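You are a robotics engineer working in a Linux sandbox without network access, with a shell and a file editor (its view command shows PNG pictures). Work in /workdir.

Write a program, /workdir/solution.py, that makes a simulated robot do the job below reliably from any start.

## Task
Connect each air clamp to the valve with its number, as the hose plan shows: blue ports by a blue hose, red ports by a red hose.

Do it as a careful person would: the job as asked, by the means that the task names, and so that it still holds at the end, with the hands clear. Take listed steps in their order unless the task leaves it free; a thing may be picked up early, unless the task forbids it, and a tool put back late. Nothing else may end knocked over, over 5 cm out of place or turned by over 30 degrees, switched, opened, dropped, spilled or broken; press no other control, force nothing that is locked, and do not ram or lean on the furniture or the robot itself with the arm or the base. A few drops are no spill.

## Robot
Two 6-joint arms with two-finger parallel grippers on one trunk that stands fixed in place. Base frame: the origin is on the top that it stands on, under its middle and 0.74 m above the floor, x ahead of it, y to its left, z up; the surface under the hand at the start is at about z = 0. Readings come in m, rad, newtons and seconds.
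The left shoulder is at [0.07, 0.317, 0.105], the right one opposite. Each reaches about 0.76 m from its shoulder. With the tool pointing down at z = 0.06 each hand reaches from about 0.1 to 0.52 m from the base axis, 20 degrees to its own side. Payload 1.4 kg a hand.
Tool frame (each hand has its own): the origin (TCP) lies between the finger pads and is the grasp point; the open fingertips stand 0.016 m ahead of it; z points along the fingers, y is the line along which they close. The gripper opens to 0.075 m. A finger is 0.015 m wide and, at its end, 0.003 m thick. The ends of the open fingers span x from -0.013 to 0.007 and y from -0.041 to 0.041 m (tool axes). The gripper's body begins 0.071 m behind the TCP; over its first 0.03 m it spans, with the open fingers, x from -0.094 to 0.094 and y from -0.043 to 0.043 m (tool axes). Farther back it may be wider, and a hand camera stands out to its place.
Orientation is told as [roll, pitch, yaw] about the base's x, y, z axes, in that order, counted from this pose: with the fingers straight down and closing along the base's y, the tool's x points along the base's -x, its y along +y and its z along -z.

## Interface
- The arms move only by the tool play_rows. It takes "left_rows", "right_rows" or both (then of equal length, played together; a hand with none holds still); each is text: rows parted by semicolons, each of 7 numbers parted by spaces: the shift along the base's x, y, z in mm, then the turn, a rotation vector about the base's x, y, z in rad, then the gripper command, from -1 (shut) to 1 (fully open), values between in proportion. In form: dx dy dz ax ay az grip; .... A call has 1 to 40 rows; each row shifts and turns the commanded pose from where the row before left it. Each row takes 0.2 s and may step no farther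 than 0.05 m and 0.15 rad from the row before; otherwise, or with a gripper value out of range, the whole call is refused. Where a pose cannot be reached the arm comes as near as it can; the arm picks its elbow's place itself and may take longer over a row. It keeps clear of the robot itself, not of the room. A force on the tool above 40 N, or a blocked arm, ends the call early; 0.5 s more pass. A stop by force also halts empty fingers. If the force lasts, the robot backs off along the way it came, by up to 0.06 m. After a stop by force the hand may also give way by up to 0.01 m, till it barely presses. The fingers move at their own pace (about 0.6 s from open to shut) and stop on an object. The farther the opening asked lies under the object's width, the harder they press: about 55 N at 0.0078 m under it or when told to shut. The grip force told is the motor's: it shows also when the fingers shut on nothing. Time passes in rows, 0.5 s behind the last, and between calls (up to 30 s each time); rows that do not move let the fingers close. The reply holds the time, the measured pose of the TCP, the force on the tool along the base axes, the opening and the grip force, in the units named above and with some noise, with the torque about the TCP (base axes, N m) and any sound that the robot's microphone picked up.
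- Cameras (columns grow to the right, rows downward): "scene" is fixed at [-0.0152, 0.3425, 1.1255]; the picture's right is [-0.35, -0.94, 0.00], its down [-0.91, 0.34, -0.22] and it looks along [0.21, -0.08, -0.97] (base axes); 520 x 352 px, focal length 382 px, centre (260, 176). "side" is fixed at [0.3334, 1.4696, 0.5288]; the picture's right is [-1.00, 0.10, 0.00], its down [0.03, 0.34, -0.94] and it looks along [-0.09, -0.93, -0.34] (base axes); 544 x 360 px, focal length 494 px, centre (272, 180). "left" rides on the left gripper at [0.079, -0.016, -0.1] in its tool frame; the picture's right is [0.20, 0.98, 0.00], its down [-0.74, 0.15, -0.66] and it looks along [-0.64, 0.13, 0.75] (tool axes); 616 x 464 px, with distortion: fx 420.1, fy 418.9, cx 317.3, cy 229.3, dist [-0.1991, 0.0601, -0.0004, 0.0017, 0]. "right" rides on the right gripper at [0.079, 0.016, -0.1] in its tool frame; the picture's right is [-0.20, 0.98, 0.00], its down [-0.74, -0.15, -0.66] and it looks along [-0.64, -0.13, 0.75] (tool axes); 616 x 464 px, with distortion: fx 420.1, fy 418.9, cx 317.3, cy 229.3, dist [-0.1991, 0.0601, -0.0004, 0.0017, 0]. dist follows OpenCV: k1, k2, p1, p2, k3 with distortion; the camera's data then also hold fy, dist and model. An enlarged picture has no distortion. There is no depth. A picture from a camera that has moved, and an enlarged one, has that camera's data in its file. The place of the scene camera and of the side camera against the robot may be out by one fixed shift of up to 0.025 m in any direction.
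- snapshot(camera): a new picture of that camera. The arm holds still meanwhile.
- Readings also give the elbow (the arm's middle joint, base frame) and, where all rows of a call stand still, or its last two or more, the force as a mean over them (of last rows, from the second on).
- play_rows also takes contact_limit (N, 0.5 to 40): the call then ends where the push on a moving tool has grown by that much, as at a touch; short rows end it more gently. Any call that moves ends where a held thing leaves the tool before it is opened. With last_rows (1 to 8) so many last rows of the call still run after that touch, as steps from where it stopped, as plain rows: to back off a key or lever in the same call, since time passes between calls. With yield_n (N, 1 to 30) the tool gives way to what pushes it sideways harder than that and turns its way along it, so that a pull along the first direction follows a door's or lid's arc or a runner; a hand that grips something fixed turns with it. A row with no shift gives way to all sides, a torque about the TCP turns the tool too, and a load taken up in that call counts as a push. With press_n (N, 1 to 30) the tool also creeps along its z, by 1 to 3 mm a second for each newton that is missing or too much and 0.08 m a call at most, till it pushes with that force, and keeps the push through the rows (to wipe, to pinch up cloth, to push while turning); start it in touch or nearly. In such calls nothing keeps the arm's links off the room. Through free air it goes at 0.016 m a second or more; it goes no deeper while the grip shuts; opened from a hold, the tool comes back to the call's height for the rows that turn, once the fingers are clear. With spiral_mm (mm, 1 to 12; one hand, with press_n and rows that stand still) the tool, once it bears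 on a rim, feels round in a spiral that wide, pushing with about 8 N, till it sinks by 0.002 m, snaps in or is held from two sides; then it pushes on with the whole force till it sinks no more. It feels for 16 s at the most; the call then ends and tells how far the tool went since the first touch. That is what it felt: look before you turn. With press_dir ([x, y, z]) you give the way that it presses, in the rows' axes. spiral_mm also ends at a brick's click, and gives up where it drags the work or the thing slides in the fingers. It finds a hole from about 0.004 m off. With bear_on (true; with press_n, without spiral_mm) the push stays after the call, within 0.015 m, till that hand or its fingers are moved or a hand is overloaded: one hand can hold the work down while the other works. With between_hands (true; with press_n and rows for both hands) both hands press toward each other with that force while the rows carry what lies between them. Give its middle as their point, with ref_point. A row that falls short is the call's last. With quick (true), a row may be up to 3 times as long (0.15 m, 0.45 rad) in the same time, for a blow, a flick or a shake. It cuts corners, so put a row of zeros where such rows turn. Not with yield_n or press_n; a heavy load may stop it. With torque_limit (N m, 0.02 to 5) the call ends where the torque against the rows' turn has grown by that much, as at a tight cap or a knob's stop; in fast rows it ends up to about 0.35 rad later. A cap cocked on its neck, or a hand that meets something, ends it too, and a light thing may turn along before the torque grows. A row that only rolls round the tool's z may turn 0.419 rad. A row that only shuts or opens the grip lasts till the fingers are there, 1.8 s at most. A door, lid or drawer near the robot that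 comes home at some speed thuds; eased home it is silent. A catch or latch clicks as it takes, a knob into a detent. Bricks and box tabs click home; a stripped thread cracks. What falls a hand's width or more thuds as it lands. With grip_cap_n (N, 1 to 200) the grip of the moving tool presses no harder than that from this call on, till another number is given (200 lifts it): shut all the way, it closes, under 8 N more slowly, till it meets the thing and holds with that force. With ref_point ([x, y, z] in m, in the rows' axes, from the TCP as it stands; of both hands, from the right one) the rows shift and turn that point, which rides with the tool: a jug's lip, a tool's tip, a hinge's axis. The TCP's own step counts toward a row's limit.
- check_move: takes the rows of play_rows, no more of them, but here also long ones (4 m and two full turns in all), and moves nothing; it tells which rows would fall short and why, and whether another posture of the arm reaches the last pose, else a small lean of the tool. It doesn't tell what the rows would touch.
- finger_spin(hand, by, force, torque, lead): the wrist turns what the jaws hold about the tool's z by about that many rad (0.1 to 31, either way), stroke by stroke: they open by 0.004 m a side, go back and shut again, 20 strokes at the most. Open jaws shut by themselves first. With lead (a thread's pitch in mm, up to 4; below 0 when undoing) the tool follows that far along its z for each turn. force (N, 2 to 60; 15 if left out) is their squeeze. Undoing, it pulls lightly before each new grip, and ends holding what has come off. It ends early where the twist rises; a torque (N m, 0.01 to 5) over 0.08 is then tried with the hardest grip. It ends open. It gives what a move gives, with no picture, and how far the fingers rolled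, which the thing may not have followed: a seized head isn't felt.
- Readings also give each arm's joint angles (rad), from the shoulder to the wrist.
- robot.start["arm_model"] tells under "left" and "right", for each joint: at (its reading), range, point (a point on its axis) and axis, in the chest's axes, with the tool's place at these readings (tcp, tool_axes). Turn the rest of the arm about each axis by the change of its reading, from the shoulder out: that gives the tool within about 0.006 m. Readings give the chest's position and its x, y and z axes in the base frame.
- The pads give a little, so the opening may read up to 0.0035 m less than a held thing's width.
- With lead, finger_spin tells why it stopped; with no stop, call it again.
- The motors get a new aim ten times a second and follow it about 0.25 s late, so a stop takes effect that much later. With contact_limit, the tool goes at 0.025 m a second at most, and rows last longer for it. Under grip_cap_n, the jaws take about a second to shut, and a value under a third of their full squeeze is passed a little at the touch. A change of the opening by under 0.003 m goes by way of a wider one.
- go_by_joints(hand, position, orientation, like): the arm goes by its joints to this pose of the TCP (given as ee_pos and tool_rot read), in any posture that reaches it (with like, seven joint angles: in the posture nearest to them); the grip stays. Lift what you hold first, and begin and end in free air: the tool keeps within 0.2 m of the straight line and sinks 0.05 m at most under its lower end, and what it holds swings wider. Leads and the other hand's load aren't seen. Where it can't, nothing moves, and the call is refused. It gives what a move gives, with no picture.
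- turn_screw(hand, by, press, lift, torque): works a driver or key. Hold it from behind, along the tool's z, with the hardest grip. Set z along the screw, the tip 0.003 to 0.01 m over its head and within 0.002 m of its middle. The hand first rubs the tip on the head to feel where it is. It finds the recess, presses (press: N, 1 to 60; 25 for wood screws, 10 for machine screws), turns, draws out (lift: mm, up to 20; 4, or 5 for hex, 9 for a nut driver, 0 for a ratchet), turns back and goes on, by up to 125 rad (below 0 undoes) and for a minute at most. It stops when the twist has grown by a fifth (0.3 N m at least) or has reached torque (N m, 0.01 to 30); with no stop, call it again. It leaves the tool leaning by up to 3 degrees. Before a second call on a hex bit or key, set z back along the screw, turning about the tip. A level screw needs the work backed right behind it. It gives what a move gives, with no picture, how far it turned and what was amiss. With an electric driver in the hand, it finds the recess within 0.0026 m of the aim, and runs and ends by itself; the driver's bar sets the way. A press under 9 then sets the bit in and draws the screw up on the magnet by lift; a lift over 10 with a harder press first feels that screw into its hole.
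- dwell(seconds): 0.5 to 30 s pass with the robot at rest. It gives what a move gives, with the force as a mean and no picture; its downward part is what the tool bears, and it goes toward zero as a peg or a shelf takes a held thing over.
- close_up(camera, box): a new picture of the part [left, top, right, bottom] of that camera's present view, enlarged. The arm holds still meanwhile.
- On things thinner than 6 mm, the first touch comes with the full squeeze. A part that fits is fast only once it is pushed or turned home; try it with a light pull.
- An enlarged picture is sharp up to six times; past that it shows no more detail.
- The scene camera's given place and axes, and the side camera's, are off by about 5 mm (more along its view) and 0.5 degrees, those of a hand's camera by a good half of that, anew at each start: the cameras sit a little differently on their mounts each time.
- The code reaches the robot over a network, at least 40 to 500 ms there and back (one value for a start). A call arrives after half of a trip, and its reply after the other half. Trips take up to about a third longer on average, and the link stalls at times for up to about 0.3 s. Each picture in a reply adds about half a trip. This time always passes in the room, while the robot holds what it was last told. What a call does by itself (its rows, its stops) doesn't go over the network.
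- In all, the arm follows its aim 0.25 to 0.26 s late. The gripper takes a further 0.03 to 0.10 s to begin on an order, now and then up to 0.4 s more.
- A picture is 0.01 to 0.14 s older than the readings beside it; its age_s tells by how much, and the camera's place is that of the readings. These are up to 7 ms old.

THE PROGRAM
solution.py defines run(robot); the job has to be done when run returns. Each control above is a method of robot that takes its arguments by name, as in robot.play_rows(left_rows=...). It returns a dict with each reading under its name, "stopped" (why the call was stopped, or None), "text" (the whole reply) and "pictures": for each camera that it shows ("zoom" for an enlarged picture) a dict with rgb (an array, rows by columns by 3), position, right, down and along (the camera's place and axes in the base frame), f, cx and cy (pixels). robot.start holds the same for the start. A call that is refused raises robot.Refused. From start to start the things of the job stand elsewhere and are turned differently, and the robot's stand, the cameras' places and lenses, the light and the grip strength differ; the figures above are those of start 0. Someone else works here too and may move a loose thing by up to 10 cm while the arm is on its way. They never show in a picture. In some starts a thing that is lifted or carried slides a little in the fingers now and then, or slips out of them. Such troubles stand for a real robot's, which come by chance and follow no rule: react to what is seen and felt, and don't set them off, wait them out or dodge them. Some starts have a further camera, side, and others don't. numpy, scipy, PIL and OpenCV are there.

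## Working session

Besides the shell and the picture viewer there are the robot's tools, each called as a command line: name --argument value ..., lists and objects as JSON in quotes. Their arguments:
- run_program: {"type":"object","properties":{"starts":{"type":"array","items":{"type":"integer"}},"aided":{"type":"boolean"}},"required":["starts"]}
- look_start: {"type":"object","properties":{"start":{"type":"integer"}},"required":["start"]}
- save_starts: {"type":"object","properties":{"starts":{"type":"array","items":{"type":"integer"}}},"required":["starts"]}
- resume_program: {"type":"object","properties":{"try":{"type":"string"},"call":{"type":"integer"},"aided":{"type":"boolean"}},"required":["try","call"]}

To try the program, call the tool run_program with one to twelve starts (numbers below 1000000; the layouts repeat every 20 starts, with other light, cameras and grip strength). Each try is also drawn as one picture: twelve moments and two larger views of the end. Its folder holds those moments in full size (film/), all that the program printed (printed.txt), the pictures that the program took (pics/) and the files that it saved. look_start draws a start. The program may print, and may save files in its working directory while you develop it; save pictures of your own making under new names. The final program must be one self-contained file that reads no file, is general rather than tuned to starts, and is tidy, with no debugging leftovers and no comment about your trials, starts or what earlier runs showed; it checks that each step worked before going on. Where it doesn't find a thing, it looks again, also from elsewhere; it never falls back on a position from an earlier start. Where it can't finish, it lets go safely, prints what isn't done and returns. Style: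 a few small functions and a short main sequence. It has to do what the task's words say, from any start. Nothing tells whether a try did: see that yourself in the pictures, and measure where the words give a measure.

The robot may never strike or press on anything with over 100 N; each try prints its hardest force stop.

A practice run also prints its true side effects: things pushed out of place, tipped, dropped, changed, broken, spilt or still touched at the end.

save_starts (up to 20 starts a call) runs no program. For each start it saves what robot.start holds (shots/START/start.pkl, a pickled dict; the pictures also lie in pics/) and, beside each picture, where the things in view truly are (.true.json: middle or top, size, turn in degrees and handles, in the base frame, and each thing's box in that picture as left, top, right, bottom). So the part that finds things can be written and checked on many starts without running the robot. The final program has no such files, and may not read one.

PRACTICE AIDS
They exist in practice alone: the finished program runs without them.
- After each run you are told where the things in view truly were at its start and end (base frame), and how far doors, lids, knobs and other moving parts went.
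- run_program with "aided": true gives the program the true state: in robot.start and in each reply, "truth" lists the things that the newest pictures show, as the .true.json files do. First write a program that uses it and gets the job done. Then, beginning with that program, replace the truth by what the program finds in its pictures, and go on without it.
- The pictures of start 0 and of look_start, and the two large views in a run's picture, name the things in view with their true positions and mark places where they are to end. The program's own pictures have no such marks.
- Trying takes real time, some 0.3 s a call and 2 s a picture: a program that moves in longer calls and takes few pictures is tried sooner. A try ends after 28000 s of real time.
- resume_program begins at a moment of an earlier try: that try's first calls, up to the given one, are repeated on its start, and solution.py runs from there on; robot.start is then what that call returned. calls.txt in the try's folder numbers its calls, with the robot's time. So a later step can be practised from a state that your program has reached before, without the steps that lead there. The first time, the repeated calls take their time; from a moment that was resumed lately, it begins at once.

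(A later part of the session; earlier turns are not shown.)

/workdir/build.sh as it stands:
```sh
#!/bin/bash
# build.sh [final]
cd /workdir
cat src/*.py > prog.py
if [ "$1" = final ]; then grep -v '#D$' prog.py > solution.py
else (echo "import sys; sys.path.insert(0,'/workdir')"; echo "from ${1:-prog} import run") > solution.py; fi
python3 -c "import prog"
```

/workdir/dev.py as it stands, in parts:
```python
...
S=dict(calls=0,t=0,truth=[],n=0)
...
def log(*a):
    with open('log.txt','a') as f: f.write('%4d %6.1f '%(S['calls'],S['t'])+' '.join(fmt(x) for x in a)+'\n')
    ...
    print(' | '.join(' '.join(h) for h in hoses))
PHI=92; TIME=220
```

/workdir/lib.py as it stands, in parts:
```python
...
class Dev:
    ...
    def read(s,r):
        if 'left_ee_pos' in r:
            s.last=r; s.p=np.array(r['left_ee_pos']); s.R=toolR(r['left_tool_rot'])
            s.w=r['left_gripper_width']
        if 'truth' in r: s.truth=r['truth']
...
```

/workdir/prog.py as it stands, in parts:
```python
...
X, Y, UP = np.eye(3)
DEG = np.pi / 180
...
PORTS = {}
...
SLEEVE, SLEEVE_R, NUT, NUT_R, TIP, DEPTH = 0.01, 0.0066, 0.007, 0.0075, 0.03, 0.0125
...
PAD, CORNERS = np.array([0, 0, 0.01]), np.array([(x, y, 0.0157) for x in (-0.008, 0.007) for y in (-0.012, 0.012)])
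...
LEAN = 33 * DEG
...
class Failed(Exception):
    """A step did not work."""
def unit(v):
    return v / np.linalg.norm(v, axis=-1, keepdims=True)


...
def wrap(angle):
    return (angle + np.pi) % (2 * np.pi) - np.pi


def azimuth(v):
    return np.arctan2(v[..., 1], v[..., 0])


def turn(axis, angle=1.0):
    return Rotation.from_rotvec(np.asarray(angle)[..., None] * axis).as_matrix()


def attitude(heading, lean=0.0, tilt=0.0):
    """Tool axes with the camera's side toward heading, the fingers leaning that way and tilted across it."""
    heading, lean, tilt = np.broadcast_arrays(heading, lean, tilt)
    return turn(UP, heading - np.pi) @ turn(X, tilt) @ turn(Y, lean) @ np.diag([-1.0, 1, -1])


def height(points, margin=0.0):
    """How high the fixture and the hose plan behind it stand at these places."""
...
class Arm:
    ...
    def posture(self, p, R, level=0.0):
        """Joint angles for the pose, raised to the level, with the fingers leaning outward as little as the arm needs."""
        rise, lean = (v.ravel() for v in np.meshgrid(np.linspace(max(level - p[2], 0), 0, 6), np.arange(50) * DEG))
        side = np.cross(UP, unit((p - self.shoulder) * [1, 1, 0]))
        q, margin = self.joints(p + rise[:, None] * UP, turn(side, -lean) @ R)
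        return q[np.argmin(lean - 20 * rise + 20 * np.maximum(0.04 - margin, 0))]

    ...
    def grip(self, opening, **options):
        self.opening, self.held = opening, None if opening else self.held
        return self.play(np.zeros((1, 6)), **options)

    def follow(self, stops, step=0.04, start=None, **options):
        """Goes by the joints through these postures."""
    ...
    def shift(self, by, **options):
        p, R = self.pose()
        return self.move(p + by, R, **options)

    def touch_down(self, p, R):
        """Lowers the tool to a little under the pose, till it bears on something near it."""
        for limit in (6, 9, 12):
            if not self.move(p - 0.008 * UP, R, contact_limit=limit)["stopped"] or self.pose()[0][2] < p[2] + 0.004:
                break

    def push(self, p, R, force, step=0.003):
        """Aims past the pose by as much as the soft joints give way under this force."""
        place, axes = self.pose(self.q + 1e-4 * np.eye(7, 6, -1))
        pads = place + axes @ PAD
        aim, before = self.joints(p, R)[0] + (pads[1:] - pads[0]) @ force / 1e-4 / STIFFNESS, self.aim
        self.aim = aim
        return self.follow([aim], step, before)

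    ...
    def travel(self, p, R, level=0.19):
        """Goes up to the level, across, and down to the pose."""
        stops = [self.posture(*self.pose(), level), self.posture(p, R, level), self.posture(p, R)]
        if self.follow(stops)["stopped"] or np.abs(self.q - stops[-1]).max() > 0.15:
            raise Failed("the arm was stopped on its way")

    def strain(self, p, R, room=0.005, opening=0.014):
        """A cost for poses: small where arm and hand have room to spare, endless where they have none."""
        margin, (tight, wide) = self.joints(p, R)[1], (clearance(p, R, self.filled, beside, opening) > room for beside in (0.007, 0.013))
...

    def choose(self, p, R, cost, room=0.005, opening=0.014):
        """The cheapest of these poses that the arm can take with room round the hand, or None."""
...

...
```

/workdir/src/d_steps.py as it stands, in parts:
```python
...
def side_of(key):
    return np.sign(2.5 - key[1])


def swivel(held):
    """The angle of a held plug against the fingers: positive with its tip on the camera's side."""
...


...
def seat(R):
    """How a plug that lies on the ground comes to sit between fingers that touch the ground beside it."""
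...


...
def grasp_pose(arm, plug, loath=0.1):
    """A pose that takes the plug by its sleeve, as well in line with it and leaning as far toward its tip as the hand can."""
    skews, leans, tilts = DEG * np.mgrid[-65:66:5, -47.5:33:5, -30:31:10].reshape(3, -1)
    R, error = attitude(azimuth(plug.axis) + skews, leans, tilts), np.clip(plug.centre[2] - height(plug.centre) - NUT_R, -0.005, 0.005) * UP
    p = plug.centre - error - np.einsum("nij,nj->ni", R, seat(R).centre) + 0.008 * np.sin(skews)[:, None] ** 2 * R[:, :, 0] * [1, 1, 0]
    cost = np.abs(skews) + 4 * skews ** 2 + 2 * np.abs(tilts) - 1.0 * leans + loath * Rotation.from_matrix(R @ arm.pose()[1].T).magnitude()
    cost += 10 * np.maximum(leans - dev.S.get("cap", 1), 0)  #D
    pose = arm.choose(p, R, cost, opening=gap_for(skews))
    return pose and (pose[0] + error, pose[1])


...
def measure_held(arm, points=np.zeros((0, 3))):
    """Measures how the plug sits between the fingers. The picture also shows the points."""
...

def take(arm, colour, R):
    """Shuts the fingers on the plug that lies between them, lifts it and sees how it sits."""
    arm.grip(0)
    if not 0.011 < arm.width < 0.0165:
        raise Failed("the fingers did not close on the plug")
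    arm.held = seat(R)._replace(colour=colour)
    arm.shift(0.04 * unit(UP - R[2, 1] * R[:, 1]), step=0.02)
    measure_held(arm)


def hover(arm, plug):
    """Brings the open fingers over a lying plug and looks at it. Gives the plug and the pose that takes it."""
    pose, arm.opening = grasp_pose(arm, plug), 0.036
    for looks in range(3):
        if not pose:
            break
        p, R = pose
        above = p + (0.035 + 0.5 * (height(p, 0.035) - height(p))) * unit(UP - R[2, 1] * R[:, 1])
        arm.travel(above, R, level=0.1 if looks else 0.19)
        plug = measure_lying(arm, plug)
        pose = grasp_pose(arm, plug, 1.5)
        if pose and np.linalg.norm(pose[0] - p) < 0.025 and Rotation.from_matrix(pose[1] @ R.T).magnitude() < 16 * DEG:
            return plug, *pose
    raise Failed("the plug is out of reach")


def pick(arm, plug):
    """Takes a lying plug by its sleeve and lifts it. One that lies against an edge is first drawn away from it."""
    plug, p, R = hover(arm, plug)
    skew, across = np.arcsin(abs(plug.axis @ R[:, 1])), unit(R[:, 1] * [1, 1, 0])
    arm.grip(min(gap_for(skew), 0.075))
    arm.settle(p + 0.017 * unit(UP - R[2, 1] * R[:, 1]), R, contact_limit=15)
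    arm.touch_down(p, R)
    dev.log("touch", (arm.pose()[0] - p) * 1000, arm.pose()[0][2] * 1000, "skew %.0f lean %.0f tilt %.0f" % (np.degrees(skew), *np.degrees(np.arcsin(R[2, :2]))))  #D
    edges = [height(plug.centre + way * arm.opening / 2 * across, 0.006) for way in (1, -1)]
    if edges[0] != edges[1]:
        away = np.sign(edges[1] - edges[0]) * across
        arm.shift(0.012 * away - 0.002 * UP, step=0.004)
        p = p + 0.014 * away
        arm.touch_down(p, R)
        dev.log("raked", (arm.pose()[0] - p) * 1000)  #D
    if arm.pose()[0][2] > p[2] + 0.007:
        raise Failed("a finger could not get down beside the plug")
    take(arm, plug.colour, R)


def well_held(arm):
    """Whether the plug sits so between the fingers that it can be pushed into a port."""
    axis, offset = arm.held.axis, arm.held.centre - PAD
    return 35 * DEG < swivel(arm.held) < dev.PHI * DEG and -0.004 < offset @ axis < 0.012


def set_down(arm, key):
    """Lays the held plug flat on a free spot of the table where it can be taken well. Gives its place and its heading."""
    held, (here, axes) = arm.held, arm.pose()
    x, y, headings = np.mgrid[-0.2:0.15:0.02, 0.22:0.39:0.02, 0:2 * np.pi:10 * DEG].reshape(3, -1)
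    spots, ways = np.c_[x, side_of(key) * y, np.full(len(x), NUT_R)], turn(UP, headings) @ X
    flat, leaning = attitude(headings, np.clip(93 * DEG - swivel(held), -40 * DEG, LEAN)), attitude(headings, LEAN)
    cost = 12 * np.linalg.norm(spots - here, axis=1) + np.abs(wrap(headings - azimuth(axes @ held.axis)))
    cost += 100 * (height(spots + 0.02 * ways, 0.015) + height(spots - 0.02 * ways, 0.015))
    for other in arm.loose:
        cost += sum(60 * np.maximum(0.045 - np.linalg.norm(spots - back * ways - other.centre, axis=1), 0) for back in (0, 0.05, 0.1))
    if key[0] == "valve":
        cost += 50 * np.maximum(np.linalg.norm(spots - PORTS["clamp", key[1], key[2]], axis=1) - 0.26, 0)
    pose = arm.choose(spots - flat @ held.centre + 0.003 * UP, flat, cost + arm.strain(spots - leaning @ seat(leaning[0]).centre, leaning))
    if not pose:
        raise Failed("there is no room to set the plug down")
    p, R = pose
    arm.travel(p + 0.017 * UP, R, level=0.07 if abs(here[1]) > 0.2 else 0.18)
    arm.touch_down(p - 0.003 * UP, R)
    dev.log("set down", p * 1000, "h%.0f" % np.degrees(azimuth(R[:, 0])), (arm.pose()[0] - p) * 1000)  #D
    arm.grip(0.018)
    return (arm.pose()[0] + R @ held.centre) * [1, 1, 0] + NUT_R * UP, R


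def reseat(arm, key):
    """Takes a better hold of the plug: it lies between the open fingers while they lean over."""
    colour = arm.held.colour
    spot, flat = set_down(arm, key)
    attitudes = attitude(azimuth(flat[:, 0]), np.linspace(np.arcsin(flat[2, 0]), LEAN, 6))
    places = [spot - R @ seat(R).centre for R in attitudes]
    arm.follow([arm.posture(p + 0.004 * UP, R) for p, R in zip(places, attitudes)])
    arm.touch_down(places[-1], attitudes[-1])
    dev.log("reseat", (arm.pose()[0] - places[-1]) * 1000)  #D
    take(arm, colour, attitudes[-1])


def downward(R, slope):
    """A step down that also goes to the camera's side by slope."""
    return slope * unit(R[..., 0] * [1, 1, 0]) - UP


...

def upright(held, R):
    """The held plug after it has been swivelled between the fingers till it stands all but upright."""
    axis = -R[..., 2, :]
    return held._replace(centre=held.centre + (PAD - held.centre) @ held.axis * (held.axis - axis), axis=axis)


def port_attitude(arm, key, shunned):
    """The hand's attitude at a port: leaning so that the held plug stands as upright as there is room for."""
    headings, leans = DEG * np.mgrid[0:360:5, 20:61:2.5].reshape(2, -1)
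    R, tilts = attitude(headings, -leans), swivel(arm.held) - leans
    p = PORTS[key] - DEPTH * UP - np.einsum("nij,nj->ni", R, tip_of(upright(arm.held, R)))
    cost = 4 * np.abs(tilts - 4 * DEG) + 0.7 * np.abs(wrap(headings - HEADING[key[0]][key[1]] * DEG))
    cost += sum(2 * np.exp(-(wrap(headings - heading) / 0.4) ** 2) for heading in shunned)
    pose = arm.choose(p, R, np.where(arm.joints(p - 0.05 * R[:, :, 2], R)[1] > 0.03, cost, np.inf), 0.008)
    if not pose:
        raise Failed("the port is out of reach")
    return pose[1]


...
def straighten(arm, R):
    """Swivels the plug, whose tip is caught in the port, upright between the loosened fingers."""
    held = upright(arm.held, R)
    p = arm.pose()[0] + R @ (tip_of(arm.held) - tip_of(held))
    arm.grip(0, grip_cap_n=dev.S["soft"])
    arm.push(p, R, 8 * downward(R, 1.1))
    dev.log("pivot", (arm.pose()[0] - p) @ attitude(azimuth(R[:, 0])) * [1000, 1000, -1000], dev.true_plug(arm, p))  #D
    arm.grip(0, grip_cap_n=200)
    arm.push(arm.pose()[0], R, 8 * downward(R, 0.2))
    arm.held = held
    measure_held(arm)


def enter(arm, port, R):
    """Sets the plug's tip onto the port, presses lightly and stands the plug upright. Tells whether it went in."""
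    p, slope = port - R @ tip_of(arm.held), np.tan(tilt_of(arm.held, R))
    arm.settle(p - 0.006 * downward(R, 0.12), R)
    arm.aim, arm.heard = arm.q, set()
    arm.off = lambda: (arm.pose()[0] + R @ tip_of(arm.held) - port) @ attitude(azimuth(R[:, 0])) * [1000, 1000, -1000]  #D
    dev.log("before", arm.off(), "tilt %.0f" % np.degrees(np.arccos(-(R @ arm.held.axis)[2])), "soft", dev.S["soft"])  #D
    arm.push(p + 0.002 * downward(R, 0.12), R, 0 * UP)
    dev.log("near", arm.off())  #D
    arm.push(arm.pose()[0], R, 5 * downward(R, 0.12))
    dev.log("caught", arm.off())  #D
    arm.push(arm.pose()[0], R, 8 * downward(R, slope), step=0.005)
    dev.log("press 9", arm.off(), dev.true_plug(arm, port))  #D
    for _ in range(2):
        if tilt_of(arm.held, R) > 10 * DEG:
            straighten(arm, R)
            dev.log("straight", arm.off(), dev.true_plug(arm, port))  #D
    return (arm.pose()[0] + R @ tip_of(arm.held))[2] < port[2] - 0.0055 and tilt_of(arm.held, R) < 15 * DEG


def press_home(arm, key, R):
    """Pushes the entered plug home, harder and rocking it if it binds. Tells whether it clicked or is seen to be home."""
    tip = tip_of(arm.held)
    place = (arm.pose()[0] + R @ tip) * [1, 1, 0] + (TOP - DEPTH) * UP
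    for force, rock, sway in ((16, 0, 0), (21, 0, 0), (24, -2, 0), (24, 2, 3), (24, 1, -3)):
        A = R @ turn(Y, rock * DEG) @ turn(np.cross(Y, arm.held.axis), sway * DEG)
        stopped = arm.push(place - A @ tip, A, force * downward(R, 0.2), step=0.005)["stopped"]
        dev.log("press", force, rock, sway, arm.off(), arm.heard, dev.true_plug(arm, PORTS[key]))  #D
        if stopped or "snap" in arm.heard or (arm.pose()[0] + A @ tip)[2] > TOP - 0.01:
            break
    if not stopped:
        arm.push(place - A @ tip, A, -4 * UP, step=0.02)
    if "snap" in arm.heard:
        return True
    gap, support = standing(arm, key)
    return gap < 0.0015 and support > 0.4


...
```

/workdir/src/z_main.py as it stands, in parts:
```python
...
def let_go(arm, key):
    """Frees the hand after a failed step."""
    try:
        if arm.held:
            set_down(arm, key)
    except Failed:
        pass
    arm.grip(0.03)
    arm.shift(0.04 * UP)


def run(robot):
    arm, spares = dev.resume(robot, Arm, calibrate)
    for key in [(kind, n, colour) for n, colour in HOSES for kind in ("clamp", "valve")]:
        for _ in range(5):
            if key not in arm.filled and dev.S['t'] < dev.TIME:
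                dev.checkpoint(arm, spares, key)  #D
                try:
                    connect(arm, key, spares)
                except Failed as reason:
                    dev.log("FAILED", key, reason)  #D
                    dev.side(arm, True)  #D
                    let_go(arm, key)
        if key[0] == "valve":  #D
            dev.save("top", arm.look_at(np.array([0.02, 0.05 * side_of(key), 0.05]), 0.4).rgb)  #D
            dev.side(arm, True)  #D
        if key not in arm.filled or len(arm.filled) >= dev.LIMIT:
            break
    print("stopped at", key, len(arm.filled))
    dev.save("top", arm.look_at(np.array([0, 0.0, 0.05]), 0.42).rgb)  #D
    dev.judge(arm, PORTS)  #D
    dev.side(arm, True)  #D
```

View /workdir/tmp/m.png

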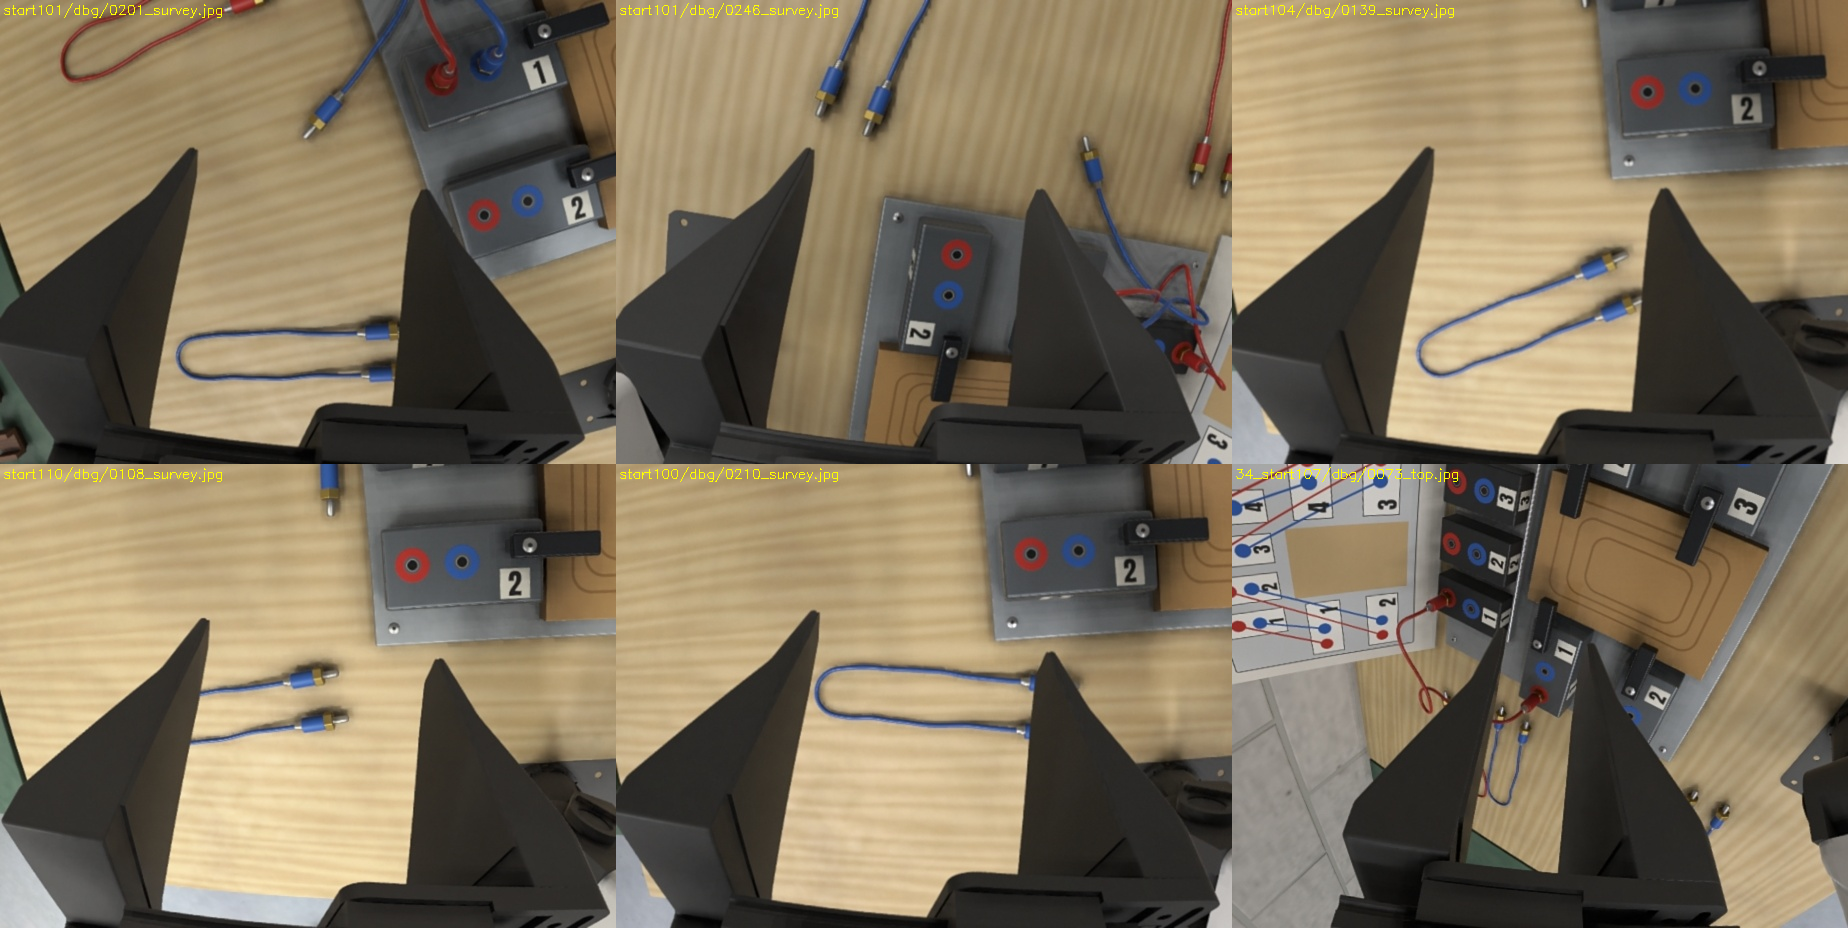

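```bash
cd /workdir && cat > t21.py <<'EOF'
import sys,glob,re,numpy as np
for pat in sys.argv[1:]:
  for run in sorted(glob.glob('/workdir/runs/%s*'%pat)):
    try: L=open(run+'/log.txt').read().split('\n')
    except: continue
    last=None; key=None
    for l in L:
        w=l.split()
        if len(w)<3: continue
        if w[2]=='=====': key=''.join(re.findall(r"'(\w)\w+', (\d), '(\w)",l)[0])
        if w[2]=='set' : last=(w[0],re.findall(r'\[([^\]]*)\]',l)[0],re.findall(r'h(-?\d+)',l))
        if w[2] in('reseat',): last=None
        if w[2]=='lying' and last:
            v=re.findall(r'\[([^\]]*)\]',l); c=np.array(v[0].split(),float); a=np.array(v[1].split(),float); s=np.array(last[1].split(),float)
            print(run[-12:],key,last[0],'set (%.0f,%.0f)'%tuple(s[:2]),last[2],'-> (%.0f,%.0f,%.0f) %.0f'%(*c,np.degrees(np.arctan2(a[1],a[0])))); last=None
EOF
python3 t21.py 034 035 036 | head -70
```

```text
034_start100 c1r 65 set (-23,254) ['-80'] -> (-15,238,9) -86
034_start100 v2r 426 set (-69,243) ['-20'] -> (-52,235,8) 21
034_start100 c4b 842 set (-8,-224) ['40'] -> (4,-214,14) 49
034_start100 v4b 972 set (-16,-246) ['20'] -> (5,-246,8) -27
034_start101 v1r 84 set (37,249) ['-70'] -> (29,264,10) -93
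034_start101 c1b 162 set (-1,342) ['110'] -> (57,337,8) 85
034_start102 v1b 149 set (-70,260) ['180'] -> (-54,258,6) 170
034_start102 v2r 303 set (7,248) ['-30'] -> (1,203,7) 2
034_start103 v4b 695 set (-16,-225) ['20'] -> (4,-222,8) -16
034_start103 v4b 747 set (-18,-226) ['20'] -> (4,-222,8) -14
034_start103 v4b 799 set (-16,-225) ['20'] -> (3,-224,9) -14
034_start103 c3b 974 set (-111,-273) ['50'] -> (-107,-259,10) 77
034_start105 v2r 276 set (-131,242) ['-170'] -> (-99,237,9) -97
034_start105 v2r 325 set (-100,246) ['-90'] -> (-97,242,8) -73
034_start105 v2r 374 set (-102,246) ['-70'] -> (-101,242,8) -68
034_start105 v2r 426 set (-102,245) ['-70'] -> (-102,241,9) -76
034_start106 c1b 175 set (-111,223) ['-160'] -> (-113,291,7) -54
034_start106 c1b 237 set (-22,252) ['-80'] -> (-123,310,8) 113
034_start107 c1b 142 set (-132,225) ['-150'] -> (-2,243,9) 158
034_start107 c1b 197 set (-14,296) ['150'] -> (-21,300,6) 157
034_start107 c1b 249 set (-15,297) ['150'] -> (-22,302,7) 151
034_start107 v4b 652 set (-49,-243) ['20'] -> (-24,-246,9) -30
034_start107 v4b 704 set (-129,-261) ['10'] -> (-114,-262,9) -74
034_start107 v4b 753 set (-109,-310) ['-140'] -> (-109,-321,7) -97
034_start107 v4b 804 set (-93,-332) ['-130'] -> (-82,-339,8) -84
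034_start107 v3r 965 set (-76,-224) ['20'] -> (-31,-212,10) -5
034_start108 v1b 157 set (-71,278) ['170'] -> (-40,273,8) 161
034_start108 v4r 415 set (-198,-221) ['160'] -> (-200,-218,8) 164
034_start108 v4b 606 set (-14,-248) ['30'] -> (8,-248,9) -28
034_start109 v2b 324 set (-189,250) ['-140'] -> (-182,210,9) 173
034_start109 c4r 431 set (-7,-286) ['40'] -> (7,-273,11) 52
034_start111 v1b 145 set (57,249) ['-70'] -> (67,235,9) -45
034_start111 v1b 196 set (56,245) ['-50'] -> (61,248,9) -33
034_start111 v1b 255 set (56,248) ['-70'] -> (66,245,9) -44
034_start111 c2r 335 set (115,248) ['-60'] -> (168,260,10) -38
035_start114 v1r 124 set (71,228) ['-40'] -> (110,272,9) 87
035_start114 v1r 145 set (-19,338) ['110'] -> (8,301,17) 150
035_start117 c1b 346 set (-99,221) ['-140'] -> (-40,254,5) 147
035_start118 v1b 487 set (76,250) ['-70'] -> (84,219,9) 63
035_start118 v1b 554 set (79,241) ['-70'] -> (74,238,9) -80
036_start122 c1r 78 set (-20,247) ['-90'] -> (-31,227,7) -135
036_start123 c1r 46 set (-38,333) ['110'] -> (-43,326,13) 94
036_start125 c1r 82 set (-1,246) ['-80'] -> (-7,235,8) -129
```

```bash
cd /workdir && cat rs.py | head -30; cat > t22.py <<'EOF'
import sys,glob,re,numpy as np
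rows=[]
for pat in sys.argv[1:]:
  for run in sorted(glob.glob('/workdir/runs/%s*'%pat)):
    try: L=open(run+'/log.txt').read().split('\n')
    except: continue
    cur=None; key=None
    for l in L:
        w=l.split()
        if len(w)<3: continue
        if w[2]=='=====': key=''.join(re.findall(r"'(\w)\w+', (\d), '(\w)",l)[0])
        if w[2]=='lying':
            v=re.findall(r'\[([^\]]*)\]',l); c=np.array(v[0].split(),float); a=np.array(v[1].split(),float); ly='(%.0f,%.0f)%.0f'%(*c[:2],np.degrees(np.arctan2(a[1],a[0])))
        if w[2]=='touch':
            sk,le,ti=[float(x) for x in re.findall(r'skew (-?\d+) lean (-?\d+) tilt (-?\d+)',l)[0]]
            cur=[sk,'%s %s %s %s sk%.0f le%.0f ti%.0f z%.0f'%(run[-12:-9]+run[-3:],w[0],key,ly,sk,le,ti,float(re.findall(r'\[([^\]]*)\]',l)[0].split()[2]))]; rows.append(cur)
        elif cur is None: continue
        elif w[2]=='held':
            c=np.array(re.findall(r'\[([^\]]*)\]',l)[0].split(),float); phi=float(l.split('phi')[1].split()[0]); s=float(l.split('support')[1].split()[0])
            ax=np.array([np.sin(np.radians(phi)),0,np.cos(np.radians(phi))]); o=c-[0,0,10]
            cur[1]+=' | φ%.0f a%.0f d%.0f s%.1f'%(phi,o@ax,o@np.array([-ax[2],0,ax[0]]),s)
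        elif w[2]=='reseat': cur[1]+=' R'
        elif w[2]=='ring': cur=None
        elif w[2]=='FAILED': cur[1]+=' FAIL'; cur=None
for r in sorted(rows,key=lambda r:-r[0])[:int(60)]: print(r[1][:230])
EOF
python3 t22.py 034
```

```text
import sys,glob,re,numpy as np
for run in sorted(glob.glob('runs/%s*'%sys.argv[1])):
    out=None;w_=0
    for l in open(run+'/log.txt'):
        w=l.split()
        if len(w)<4: continue
        vec=lambda i=0: np.array(re.findall(r'\[([^\]]*)\]',l)[i].split(),float)
        m=re.search(r' w(\d+\.\d) g',l)
        if m: w_=float(m.group(1))
        if w[2]=='=====': key=''.join(re.findall(r"'(\w)\w+', (\d), '(\w)",l)[0])
        if w[2]=='lying': ly='(%.0f,%.0f)%.0f'%(*vec()[:2],np.degrees(np.arctan2(vec(1)[1],vec(1)[0])))
        if w[2]=='touch':
            if out and 'sd' in out: print(out)
            out='%s %s %s %s %s:'%(run[-3:],key,w[0],ly,'/'.join(l.split('skew')[1].split()[::2]))
        if out is None: continue
        if w[2]=='held' and 'RING' not in out:
            c=vec(); phi=float(l.split('phi')[1].split()[0]); a=np.radians(phi); ax=np.array([np.sin(a),0,np.cos(a)]); o=c-np.array([2.1,0,13.3])
            out+=' φ%.0f a%.0f d%.0f w%.0f%s'%(phi,o@ax,o@np.cross([0,1,0],ax),w_,'?' if float(l.split('support')[1].split()[0])<0.5 else '')
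        if w[2]=='set': out+=' |sd(%.0f,%.0f)%s z%.0f'%(*vec()[:2],re.search(r' h(-?\d+)',l).group(1),vec(1)[2])
        if w[2]=='reseat': out+=',%.0f'%vec()[2]
        if w[2]=='ring' and 'RING' not in out: out+=' RING'
        if w[2]=='FAILED': out+=' F(%s w%.0f)'%(w[-3],w_)
    if out and 'sd' in out: print(out)
034101 153 c1b (198,234)41 sk45 le-21 ti20 z5 | φ-167 a-3 d6 s0.1 FAIL
034108 564 v4b (24,-235)-29 sk45 le33 ti0 z2 | φ51 a9 d1 s0.5 R | φ58 a12 d4 s0.5 R | φ63 a11 d2 s0.5 R | φ64 a12 d3 s0.7 R | φ64 a11 d3 s0.8 FAIL
034108 693 v4b (30,-251)-30 sk45 le32 ti0 z1 | φ76 a9 d3 s0.5 R FAIL
034107 619 v4b (44,-241)-23 sk40 le32 ti0 z1 | φ53 a8 d1 s0.6 R | φ62 a11 d4 s0.8 R | φ66 a11 d3 s0.9 R | φ11 a5 d-3 s0.0 FAIL
034107 663 v4b (-24,-246)-30 sk40 le33 ti0 z1 | φ64 a4 d2 s0.5 R | φ66 a6 d3 s0.7 R | φ67 a8 d4 s0.7 R | φ66 a11 d4 s0.8 R | φ95 a9 d10 s0.4 FAIL
034108 531 v4b (38,-228)-22 sk40 le32 ti0 z1 | φ77 a5 d2 s0.7 R | φ65 a12 d4 s0.5 R FAIL
034108 621 v4b (8,-248)-28 sk40 le32 ti0 z1 | φ53 a9 d1 s0.6 R | φ64 a11 d3 s0.8 R | φ60 a12 d2 s0.8 R | φ64 a13 d3 s0.7 R FAIL
034108 669 v4b (17,-265)-29 sk40 le33 ti0 z1 | φ75 a5 d2 s0.6 R FAIL
034107 714 v4b (-114,-262)-74 sk39 le2 ti10 z1 | φ96 a8 d1 s0.6 R | φ76 a8 d3 s0.6 R | φ70 a12 d4 s0.6 R | φ73 a11 d4 s0.6 R | φ72 a11 d4 s0.6 FAIL
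034100 933 v4b (33,-242)-23 sk35 le33 ti0 z0 | φ68 a8 d2 s0.4 R | φ67 a8 d3 s0.8 R | φ58 a11 d3 s0.7 R | φ60 a13 d3 s0.7 R | φ67 a13 d3 s0.5 FAIL
034100 984 v4b (5,-246)-27 sk35 le33 ti0 z0 | φ75 a8 d3 s0.5 R FAIL
034100 1008 v4b (20,-243)-23 sk35 le33 ti0 z-0 | φ75 a6 d1 s0.4 R FAIL
034100 1032 v4b (12,-244)-24 sk35 le32 ti0 z-1 | φ66 a6 d2 s0.5 R | φ68 a9 d3 s0.5 R | φ52 a11 d0 s0.4 R | φ70 a12 d4 s0.5 R FAIL
034102 264 v2r (48,229)11 sk35 le33 ti0 z1 | φ68 a5 d3 s0.6 R | φ56 a7 d2 s0.7 R | φ66 a8 d2 s0.8 R | φ57 a10 d3 s0.7 R | φ68 a11 d3 s0.8 FAIL
034103 656 v4b (18,-215)-18 sk35 le33 ti0 z-3 | φ72 a5 d3 s0.7 R | φ66 a7 d3 s0.8 R | φ67 a8 d4 s0.7 R | φ63 a10 d3 s0.9 R | φ62 a11 d3 s0.7 FAIL
034100 436 v2r (-52,235)21 sk30 le33 ti0 z-0 | φ65 a7 d3 s0.4 R | φ63 a10 d4 s0.7 R | φ34 a11 d-3 s0.2 FAIL
034100 916 v4b (21,-208)-14 sk30 le28 ti0 z11 FAIL
034102 376 v2r (-8,219)15 sk30 le32 ti0 z1 | φ67 a7 d2 s0.7 R | φ70 a7 d3 s0.6 R | φ56 a10 d3 s0.4 R FAIL
034102 415 v2r (-8,208)9 sk30 le33 ti0 z12 FAIL
034105 237 v2r (-7,223)12 sk30 le33 ti0 z1 | φ55 a8 d3 s0.3 | φ55 a8 d4 s0.5
034107 816 v4b (-82,-339)-84 sk30 le33 ti0 z1 | φ68 a6 d2 s0.6 R | φ72 a4 d1 s0.6 R | φ69 a6 d3 s0.8 R | φ62 a5 d3 s0.9 | φ62 a5 d3 s0.9
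034111 376 v2r (-25,199)9 sk28 le26 ti20 z3 FAIL
034100 397 v2r (-33,203)1 sk25 le33 ti0 z8 FAIL
034100 411 v2r (-19,229)10 sk25 le33 ti0 z-0 | φ66 a5 d2 s0.6 R | φ54 a8 d3 s0.2 FAIL
034100 468 v2r (-45,227)14 sk25 le33 ti0 z0 | φ67 a6 d3 s0.8 R | φ62 a9 d4 s0.6 | φ62 a9 d5 s0.8
034102 318 v2r (1,203)2 sk25 le33 ti0 z12 FAIL
034102 332 v2r (9,216)9 sk25 le33 ti0 z2 | φ66 a8 d3 s0.6 R | φ63 a11 d4 s0.7 R | φ60 a12 d3 s0.3 R | φ59 a14 d3 s0.6 R FAIL
034103 708 v4b (4,-222)-16 sk25 le28 ti0 z0 | φ66 a8 d2 s0.7 R | φ64 a10 d3 s0.8 R | φ57 a12 d3 s0.7 R | φ65 a12 d4 s0.6 R | φ61 a13 d3 s0.5 FAIL
034103 760 v4b (4,-222)-14 sk25 le27 ti0 z0 | φ67 a7 d2 s0.8 R | φ65 a9 d3 s0.8 R | φ61 a11 d3 s0.6 R | φ64 a12 d3 s0.8 R | φ65 a12 d4 s0.8 FAIL
034103 814 v4b (3,-224)-14 sk25 le28 ti0 z-0 | φ62 a8 d3 s0.8 | φ63 a8 d4 s0.9
034107 765 v4b (-109,-321)-97 sk25 le27 ti0 z2 | φ72 a7 d1 s0.6 R | φ66 a7 d3 s0.6 R | φ63 a8 d3 s0.6 R | φ65 a7 d3 s0.9 R | φ63 a6 d3 s0.9 FAIL
034107 978 v3r (-31,-212)-5 sk25 le33 ti0 z0 | φ72 a6 d3 s0.8 R FAIL
034111 400 v2r (-22,197)3 sk24 le26 ti20 z4 FAIL
034111 431 v2r (-25,198)5 sk24 le26 ti20 z3 FAIL
034101 64 v1r (-171,206)-171 sk20 le32 ti0 z0 | φ61 a2 d2 s0.7 | φ67 a2 d3 s0.8
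034103 364 v2r (-28,206)-1 sk20 le33 ti0 z10 FAIL
034103 476 v2b (-202,203)-171 sk20 le33 ti0 z1 | φ62 a5 d2 s0.9 | φ62 a4 d2 s0.9
034107 926 v3r (-11,-210)1 sk20 le33 ti0 z-1 | φ66 a4 d4 s0.7 R | φ66 a7 d3 s0.8 R | φ65 a8 d3 s0.8 R | φ64 a10 d4 s0.7 R | φ64 a11 d4 s0.5 FAIL
034109 285 v2b (-200,150)-159 sk20 le26 ti-20 z1 | φ61 a7 d6 s0.6 R | φ67 a7 d2 s0.6 R | φ65 a9 d2 s0.9 R | φ62 a10 d2 s0.8 R | φ62 a10 d3 s0.8 FAIL
034111 388 v2r (-24,197)0 sk19 le26 ti20 z4 FAIL
034111 416 v2r (-19,197)-0 sk19 le26 ti20 z3 FAIL
034100 645 v2b (-212,202)-164 sk15 le32 ti0 z0 | φ63 a2 d2 s0.9 | φ63 a2 d3 s0.9
034100 700 c4r (-9,-287)63 sk15 le28 ti0 z1 | φ64 a4 d2 s0.8 | φ65 a4 d3 s0.9
034102 89 c1b (72,274)-92 sk15 le28 ti0 z1 | φ61 a-3 d2 s0.8 R | φ55 a6 d3 s0.7 | φ56 a6 d3 s0.8
034103 299 c2r (216,261)-88 sk15 le26 ti-20 z4 | φ52 a8 d5 s0.5 R | φ94 a9 d9 s0.4 R FAIL
034103 380 v2r (-8,230)2 sk15 le32 ti0 z1 | φ65 a6 d2 s0.5 R | φ67 a7 d2 s0.6 R | φ64 a7 d2 s0.5 | φ66 a7 d2 s0.8
034107 361 c2r (162,307)-75 sk15 le27 ti-10 z3 | φ57 a6 d4 s0.5 R | φ93 a8 d8 s0.3 R | φ58 a8 d2 s0.8 | φ59 a8 d3 s0.9
034107 408 v2r (5,233)1 sk15 le32 ti0 z1 | φ59 a3 d2 s0.6 | φ59 a3 d2 s0.9
034107 898 c3r (146,-283)45 sk15 le32 ti0 z2 | φ60 a3 d2 s0.8 | φ60 a3 d3 s0.9
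034108 110 c1b (81,245)-90 sk15 le28 ti0 z-0 | φ62 a3 d2 s0.8 | φ63 a3 d3 s0.8
034108 240 v2r (28,209)-10 sk15 le33 ti0 z-0 | φ58 a3 d2 s0.9 | φ59 a3 d2 s0.9
034109 96 c1b (41,303)-82 sk15 le28 ti0 z2 | φ64 a6 d3 s0.7 | φ63 a6 d4 s0.9
034109 219 v2r (32,217)-8 sk15 le33 ti0 z-1 | φ58 a6 d2 s0.8 | φ59 a7 d2 s0.9
034107 1001 v3r (-25,-200)2 sk14 le26 ti-20 z4 FAIL
034107 1014 v3r (-25,-200)3 sk14 le26 ti-20 z4 FAIL
034107 1026 v3r (-24,-200)1 sk14 le26 ti-20 z3 FAIL
034100 21 c1r (-23,249)-101 sk10 le28 ti0 z1 | φ63 a3 d3 s0.7 | φ66 a4 d3 s0.8
034100 160 c1b (68,239)-87 sk10 le28 ti0 z-0 | φ62 a1 d2 s0.8 | φ62 a1 d3 s0.9
034100 513 c2b (-188,158)-98 sk10 le33 ti0 z-1 | φ60 a4 d2 s0.8 | φ61 a4 d2 s0.9
034101 174 c1b (57,337)85 sk10 le33 ti0 z0 | φ61 a4 d3 s0.8 | φ61 a4 d4 s0.9
```

```bash
cd /workdir && cp -r src src_old4 && python3 - <<'EOF'
import re
p='src/d_steps.py'; s=open(p).read()
s=s.replace('''+ 0.008 * np.sin(skews)[:, None] ** 2''','''+ 0.015 * np.sin(skews)[:, None] ** 2''')
s=s.replace('''    cost += 10 * np.maximum(leans - dev.S.get("cap", 1), 0)  #D\n''','')
a=s.index('def take('); b=s.index('def hover(')
s=s[:a]+'''def take(arm, held, R):
    """Shuts the fingers on the plug that lies between them like held, lifts it and sees how it sits."""
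    arm.grip(0, grip_cap_n=200)
    if not 0.011 < arm.width < 0.0165:
        raise Failed("the fingers did not close on the plug")
    arm.held = held
    arm.shift(0.04 * unit(UP - R[2, 1] * R[:, 1]), step=0.02)
    measure_held(arm)


'''+s[b:]
s=s.replace("    take(arm, plug.colour, R)\n","    take(arm, seat(R)._replace(colour=plug.colour), R)\n")
a=s.index('def well_held('); b=s.index('def downward(')
s=s[:a]+'''def well_held(arm):
    """Whether the plug is nearly enough in line with the fingers to be pushed into a port."""
    if swivel(arm.held) < 35 * DEG or not -0.004 < (arm.held.centre - PAD) @ arm.held.axis < 0.011:
        raise Failed("the plug does not sit well between the fingers")
    return swivel(arm.held) < 73 * DEG


def swivelled(held, axis):
    """The held plug after it has turned between the pads to this axis."""
    return held._replace(centre=held.centre + (PAD - held.centre) @ held.axis * (held.axis - axis), axis=axis)


def lay(arm, key, stray=0.0):
    """Lays the held plug flat on a free spot of the table where the hand can lean over it. Gives the hand's attitude."""
    held, (here, axes) = arm.held, arm.pose()
    x, y, headings = np.mgrid[-0.2:0.15:0.02, 0.23:0.36:0.02, 0:2 * np.pi:10 * DEG].reshape(3, -1)
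    spots, ways = np.c_[x, side_of(key) * y, np.full(len(x), NUT_R)], turn(UP, headings) @ X
    flat, leaning = attitude(headings, np.clip(90 * DEG - swivel(held), -40 * DEG, LEAN)), attitude(headings, LEAN)
    cost = 12 * np.linalg.norm(spots - here - arm.dice.normal(0, stray, 3), axis=1) + np.abs(wrap(headings - azimuth(axes @ held.axis)))
    cost += 100 * (height(spots + 0.02 * ways, 0.015) + height(spots - 0.02 * ways, 0.015)) + 40 * np.maximum(-0.08 - x, 0) * (key[1] in (1, 4))
    for other in arm.loose:
        cost += sum(60 * np.maximum(0.045 - np.linalg.norm(spots - back * ways - other.centre, axis=1), 0) for back in (0, 0.05, 0.1))
    if key[0] == "valve":
        cost += 50 * np.maximum(np.linalg.norm(spots - PORTS["clamp", key[1], key[2]], axis=1) - 0.26, 0)
    pose = arm.choose(spots - flat @ held.centre + 0.003 * UP, flat, cost + arm.strain(spots - leaning @ seat(leaning[0]).centre, leaning))
    if not pose:
        raise Failed("there is no room to set the plug down")
    p, R = pose
    arm.travel(p + 0.017 * UP, R, level=0.07 if abs(here[1]) > 0.2 else 0.18)
    arm.touch_down(p - 0.003 * UP, R)
    dev.log("set down", p * 1000, "h%.0f" % np.degrees(azimuth(R[:, 0])), (arm.pose()[0] - p) * 1000)  #D
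    return R


def reseat(arm, key):
    """Brings the plug more in line with the fingers: they loosen and lean over while it lies on the table."""
    flat = lay(arm, key)
    attitudes = attitude(azimuth(flat[:, 0]), np.linspace(np.arcsin(flat[2, 0]), LEAN, 6))
    spot = arm.pose()[0] + flat @ seat(flat).centre
    places = [spot - R @ seat(R).centre for R in attitudes]
    arm.grip(0, grip_cap_n=dev.S["loose"])
    arm.follow([arm.posture(p, R) for p, R in zip(places, attitudes)])
    arm.touch_down(places[-1] - 0.002 * UP, attitudes[-1])
    dev.log("reseat", (arm.pose()[0] - places[-1]) * 1000, "loose", dev.S["loose"])  #D
    take(arm, swivelled(arm.held, seat(attitudes[-1]).axis), attitudes[-1])


'''+s[b:]
a=s.index('def upright('); b=s.index('def port_attitude(')
s=s[:a]+s[b:]
s=s.replace("upright(arm.held, R)","swivelled(arm.held, -R[..., 2, :])")
s=s.replace('''grip_cap_n=dev.S["soft"])
    arm.push(p, R, 8 * downward(R, 1.1))''','''grip_cap_n=15)
    arm.push(p, R, 8 * downward(R, 0.9))''')
s=s.replace(''', "soft", dev.S["soft"])  #D''',''', "soft", 15)  #D''')
s=s.replace('''    if not stopped:
        arm.push(place - A @ tip, A, -4 * UP, step=0.02)
    if "snap" in arm.heard:
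        return True
''','''    if not stopped:
        arm.push(place - A @ tip, A, (-4 if "snap" in arm.heard else 3) * UP, step=0.02)
    if "snap" in arm.heard:
        return True
''')
open(p,'w').write(s)
p='src/z_main.py'; s=open(p).read()
s=re.sub(r'    dev.S\["cap"\].*\n','    dev.S["loose"] = [6, 9][dev.S["calls"] % 2]  #D\n',s)
s=s.replace('''            set_down(arm, key)
''','''            lay(arm, key, 0.04)
''')
s=s.replace("    arm.grip(0.03)\n","    arm.grip(0.03, grip_cap_n=200)\n")
s=s.replace("for _ in range(5):","for _ in range(6):")
open(p,'w').write(s)
EOF
grep -n "swivelled" src/d_steps.py; sed -i 's/^PHI=92; TIME=220/TIME=1250/' dev.py; echo 16 > limit.txt; ./build.sh; cat solution.py
```

```text
171:def swivelled(held, axis):
208:    take(arm, swivelled(arm.held, seat(attitudes[-1]).axis), attitudes[-1])
224:    p = PORTS[key] - DEPTH * UP - np.einsum("nij,nj->ni", R, tip_of(swivelled(arm.held, -R[..., 2, :])))
246:    held = swivelled(arm.held, -R[..., 2, :])
import sys; sys.path.insert(0,'/workdir')
from prog import run
```

```bash
cd /workdir && sed -i 's/for key in \[(kind, n, colour) for n, colour in HOSES for/for key in [(kind, n, colour) for n, colour in HOSES[dev.FIRST:] for/' src/z_main.py && sed -i 's/^TIME=1250/TIME=200; FIRST=4/' dev.py && ./build.sh
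```

```text
(no output)
```

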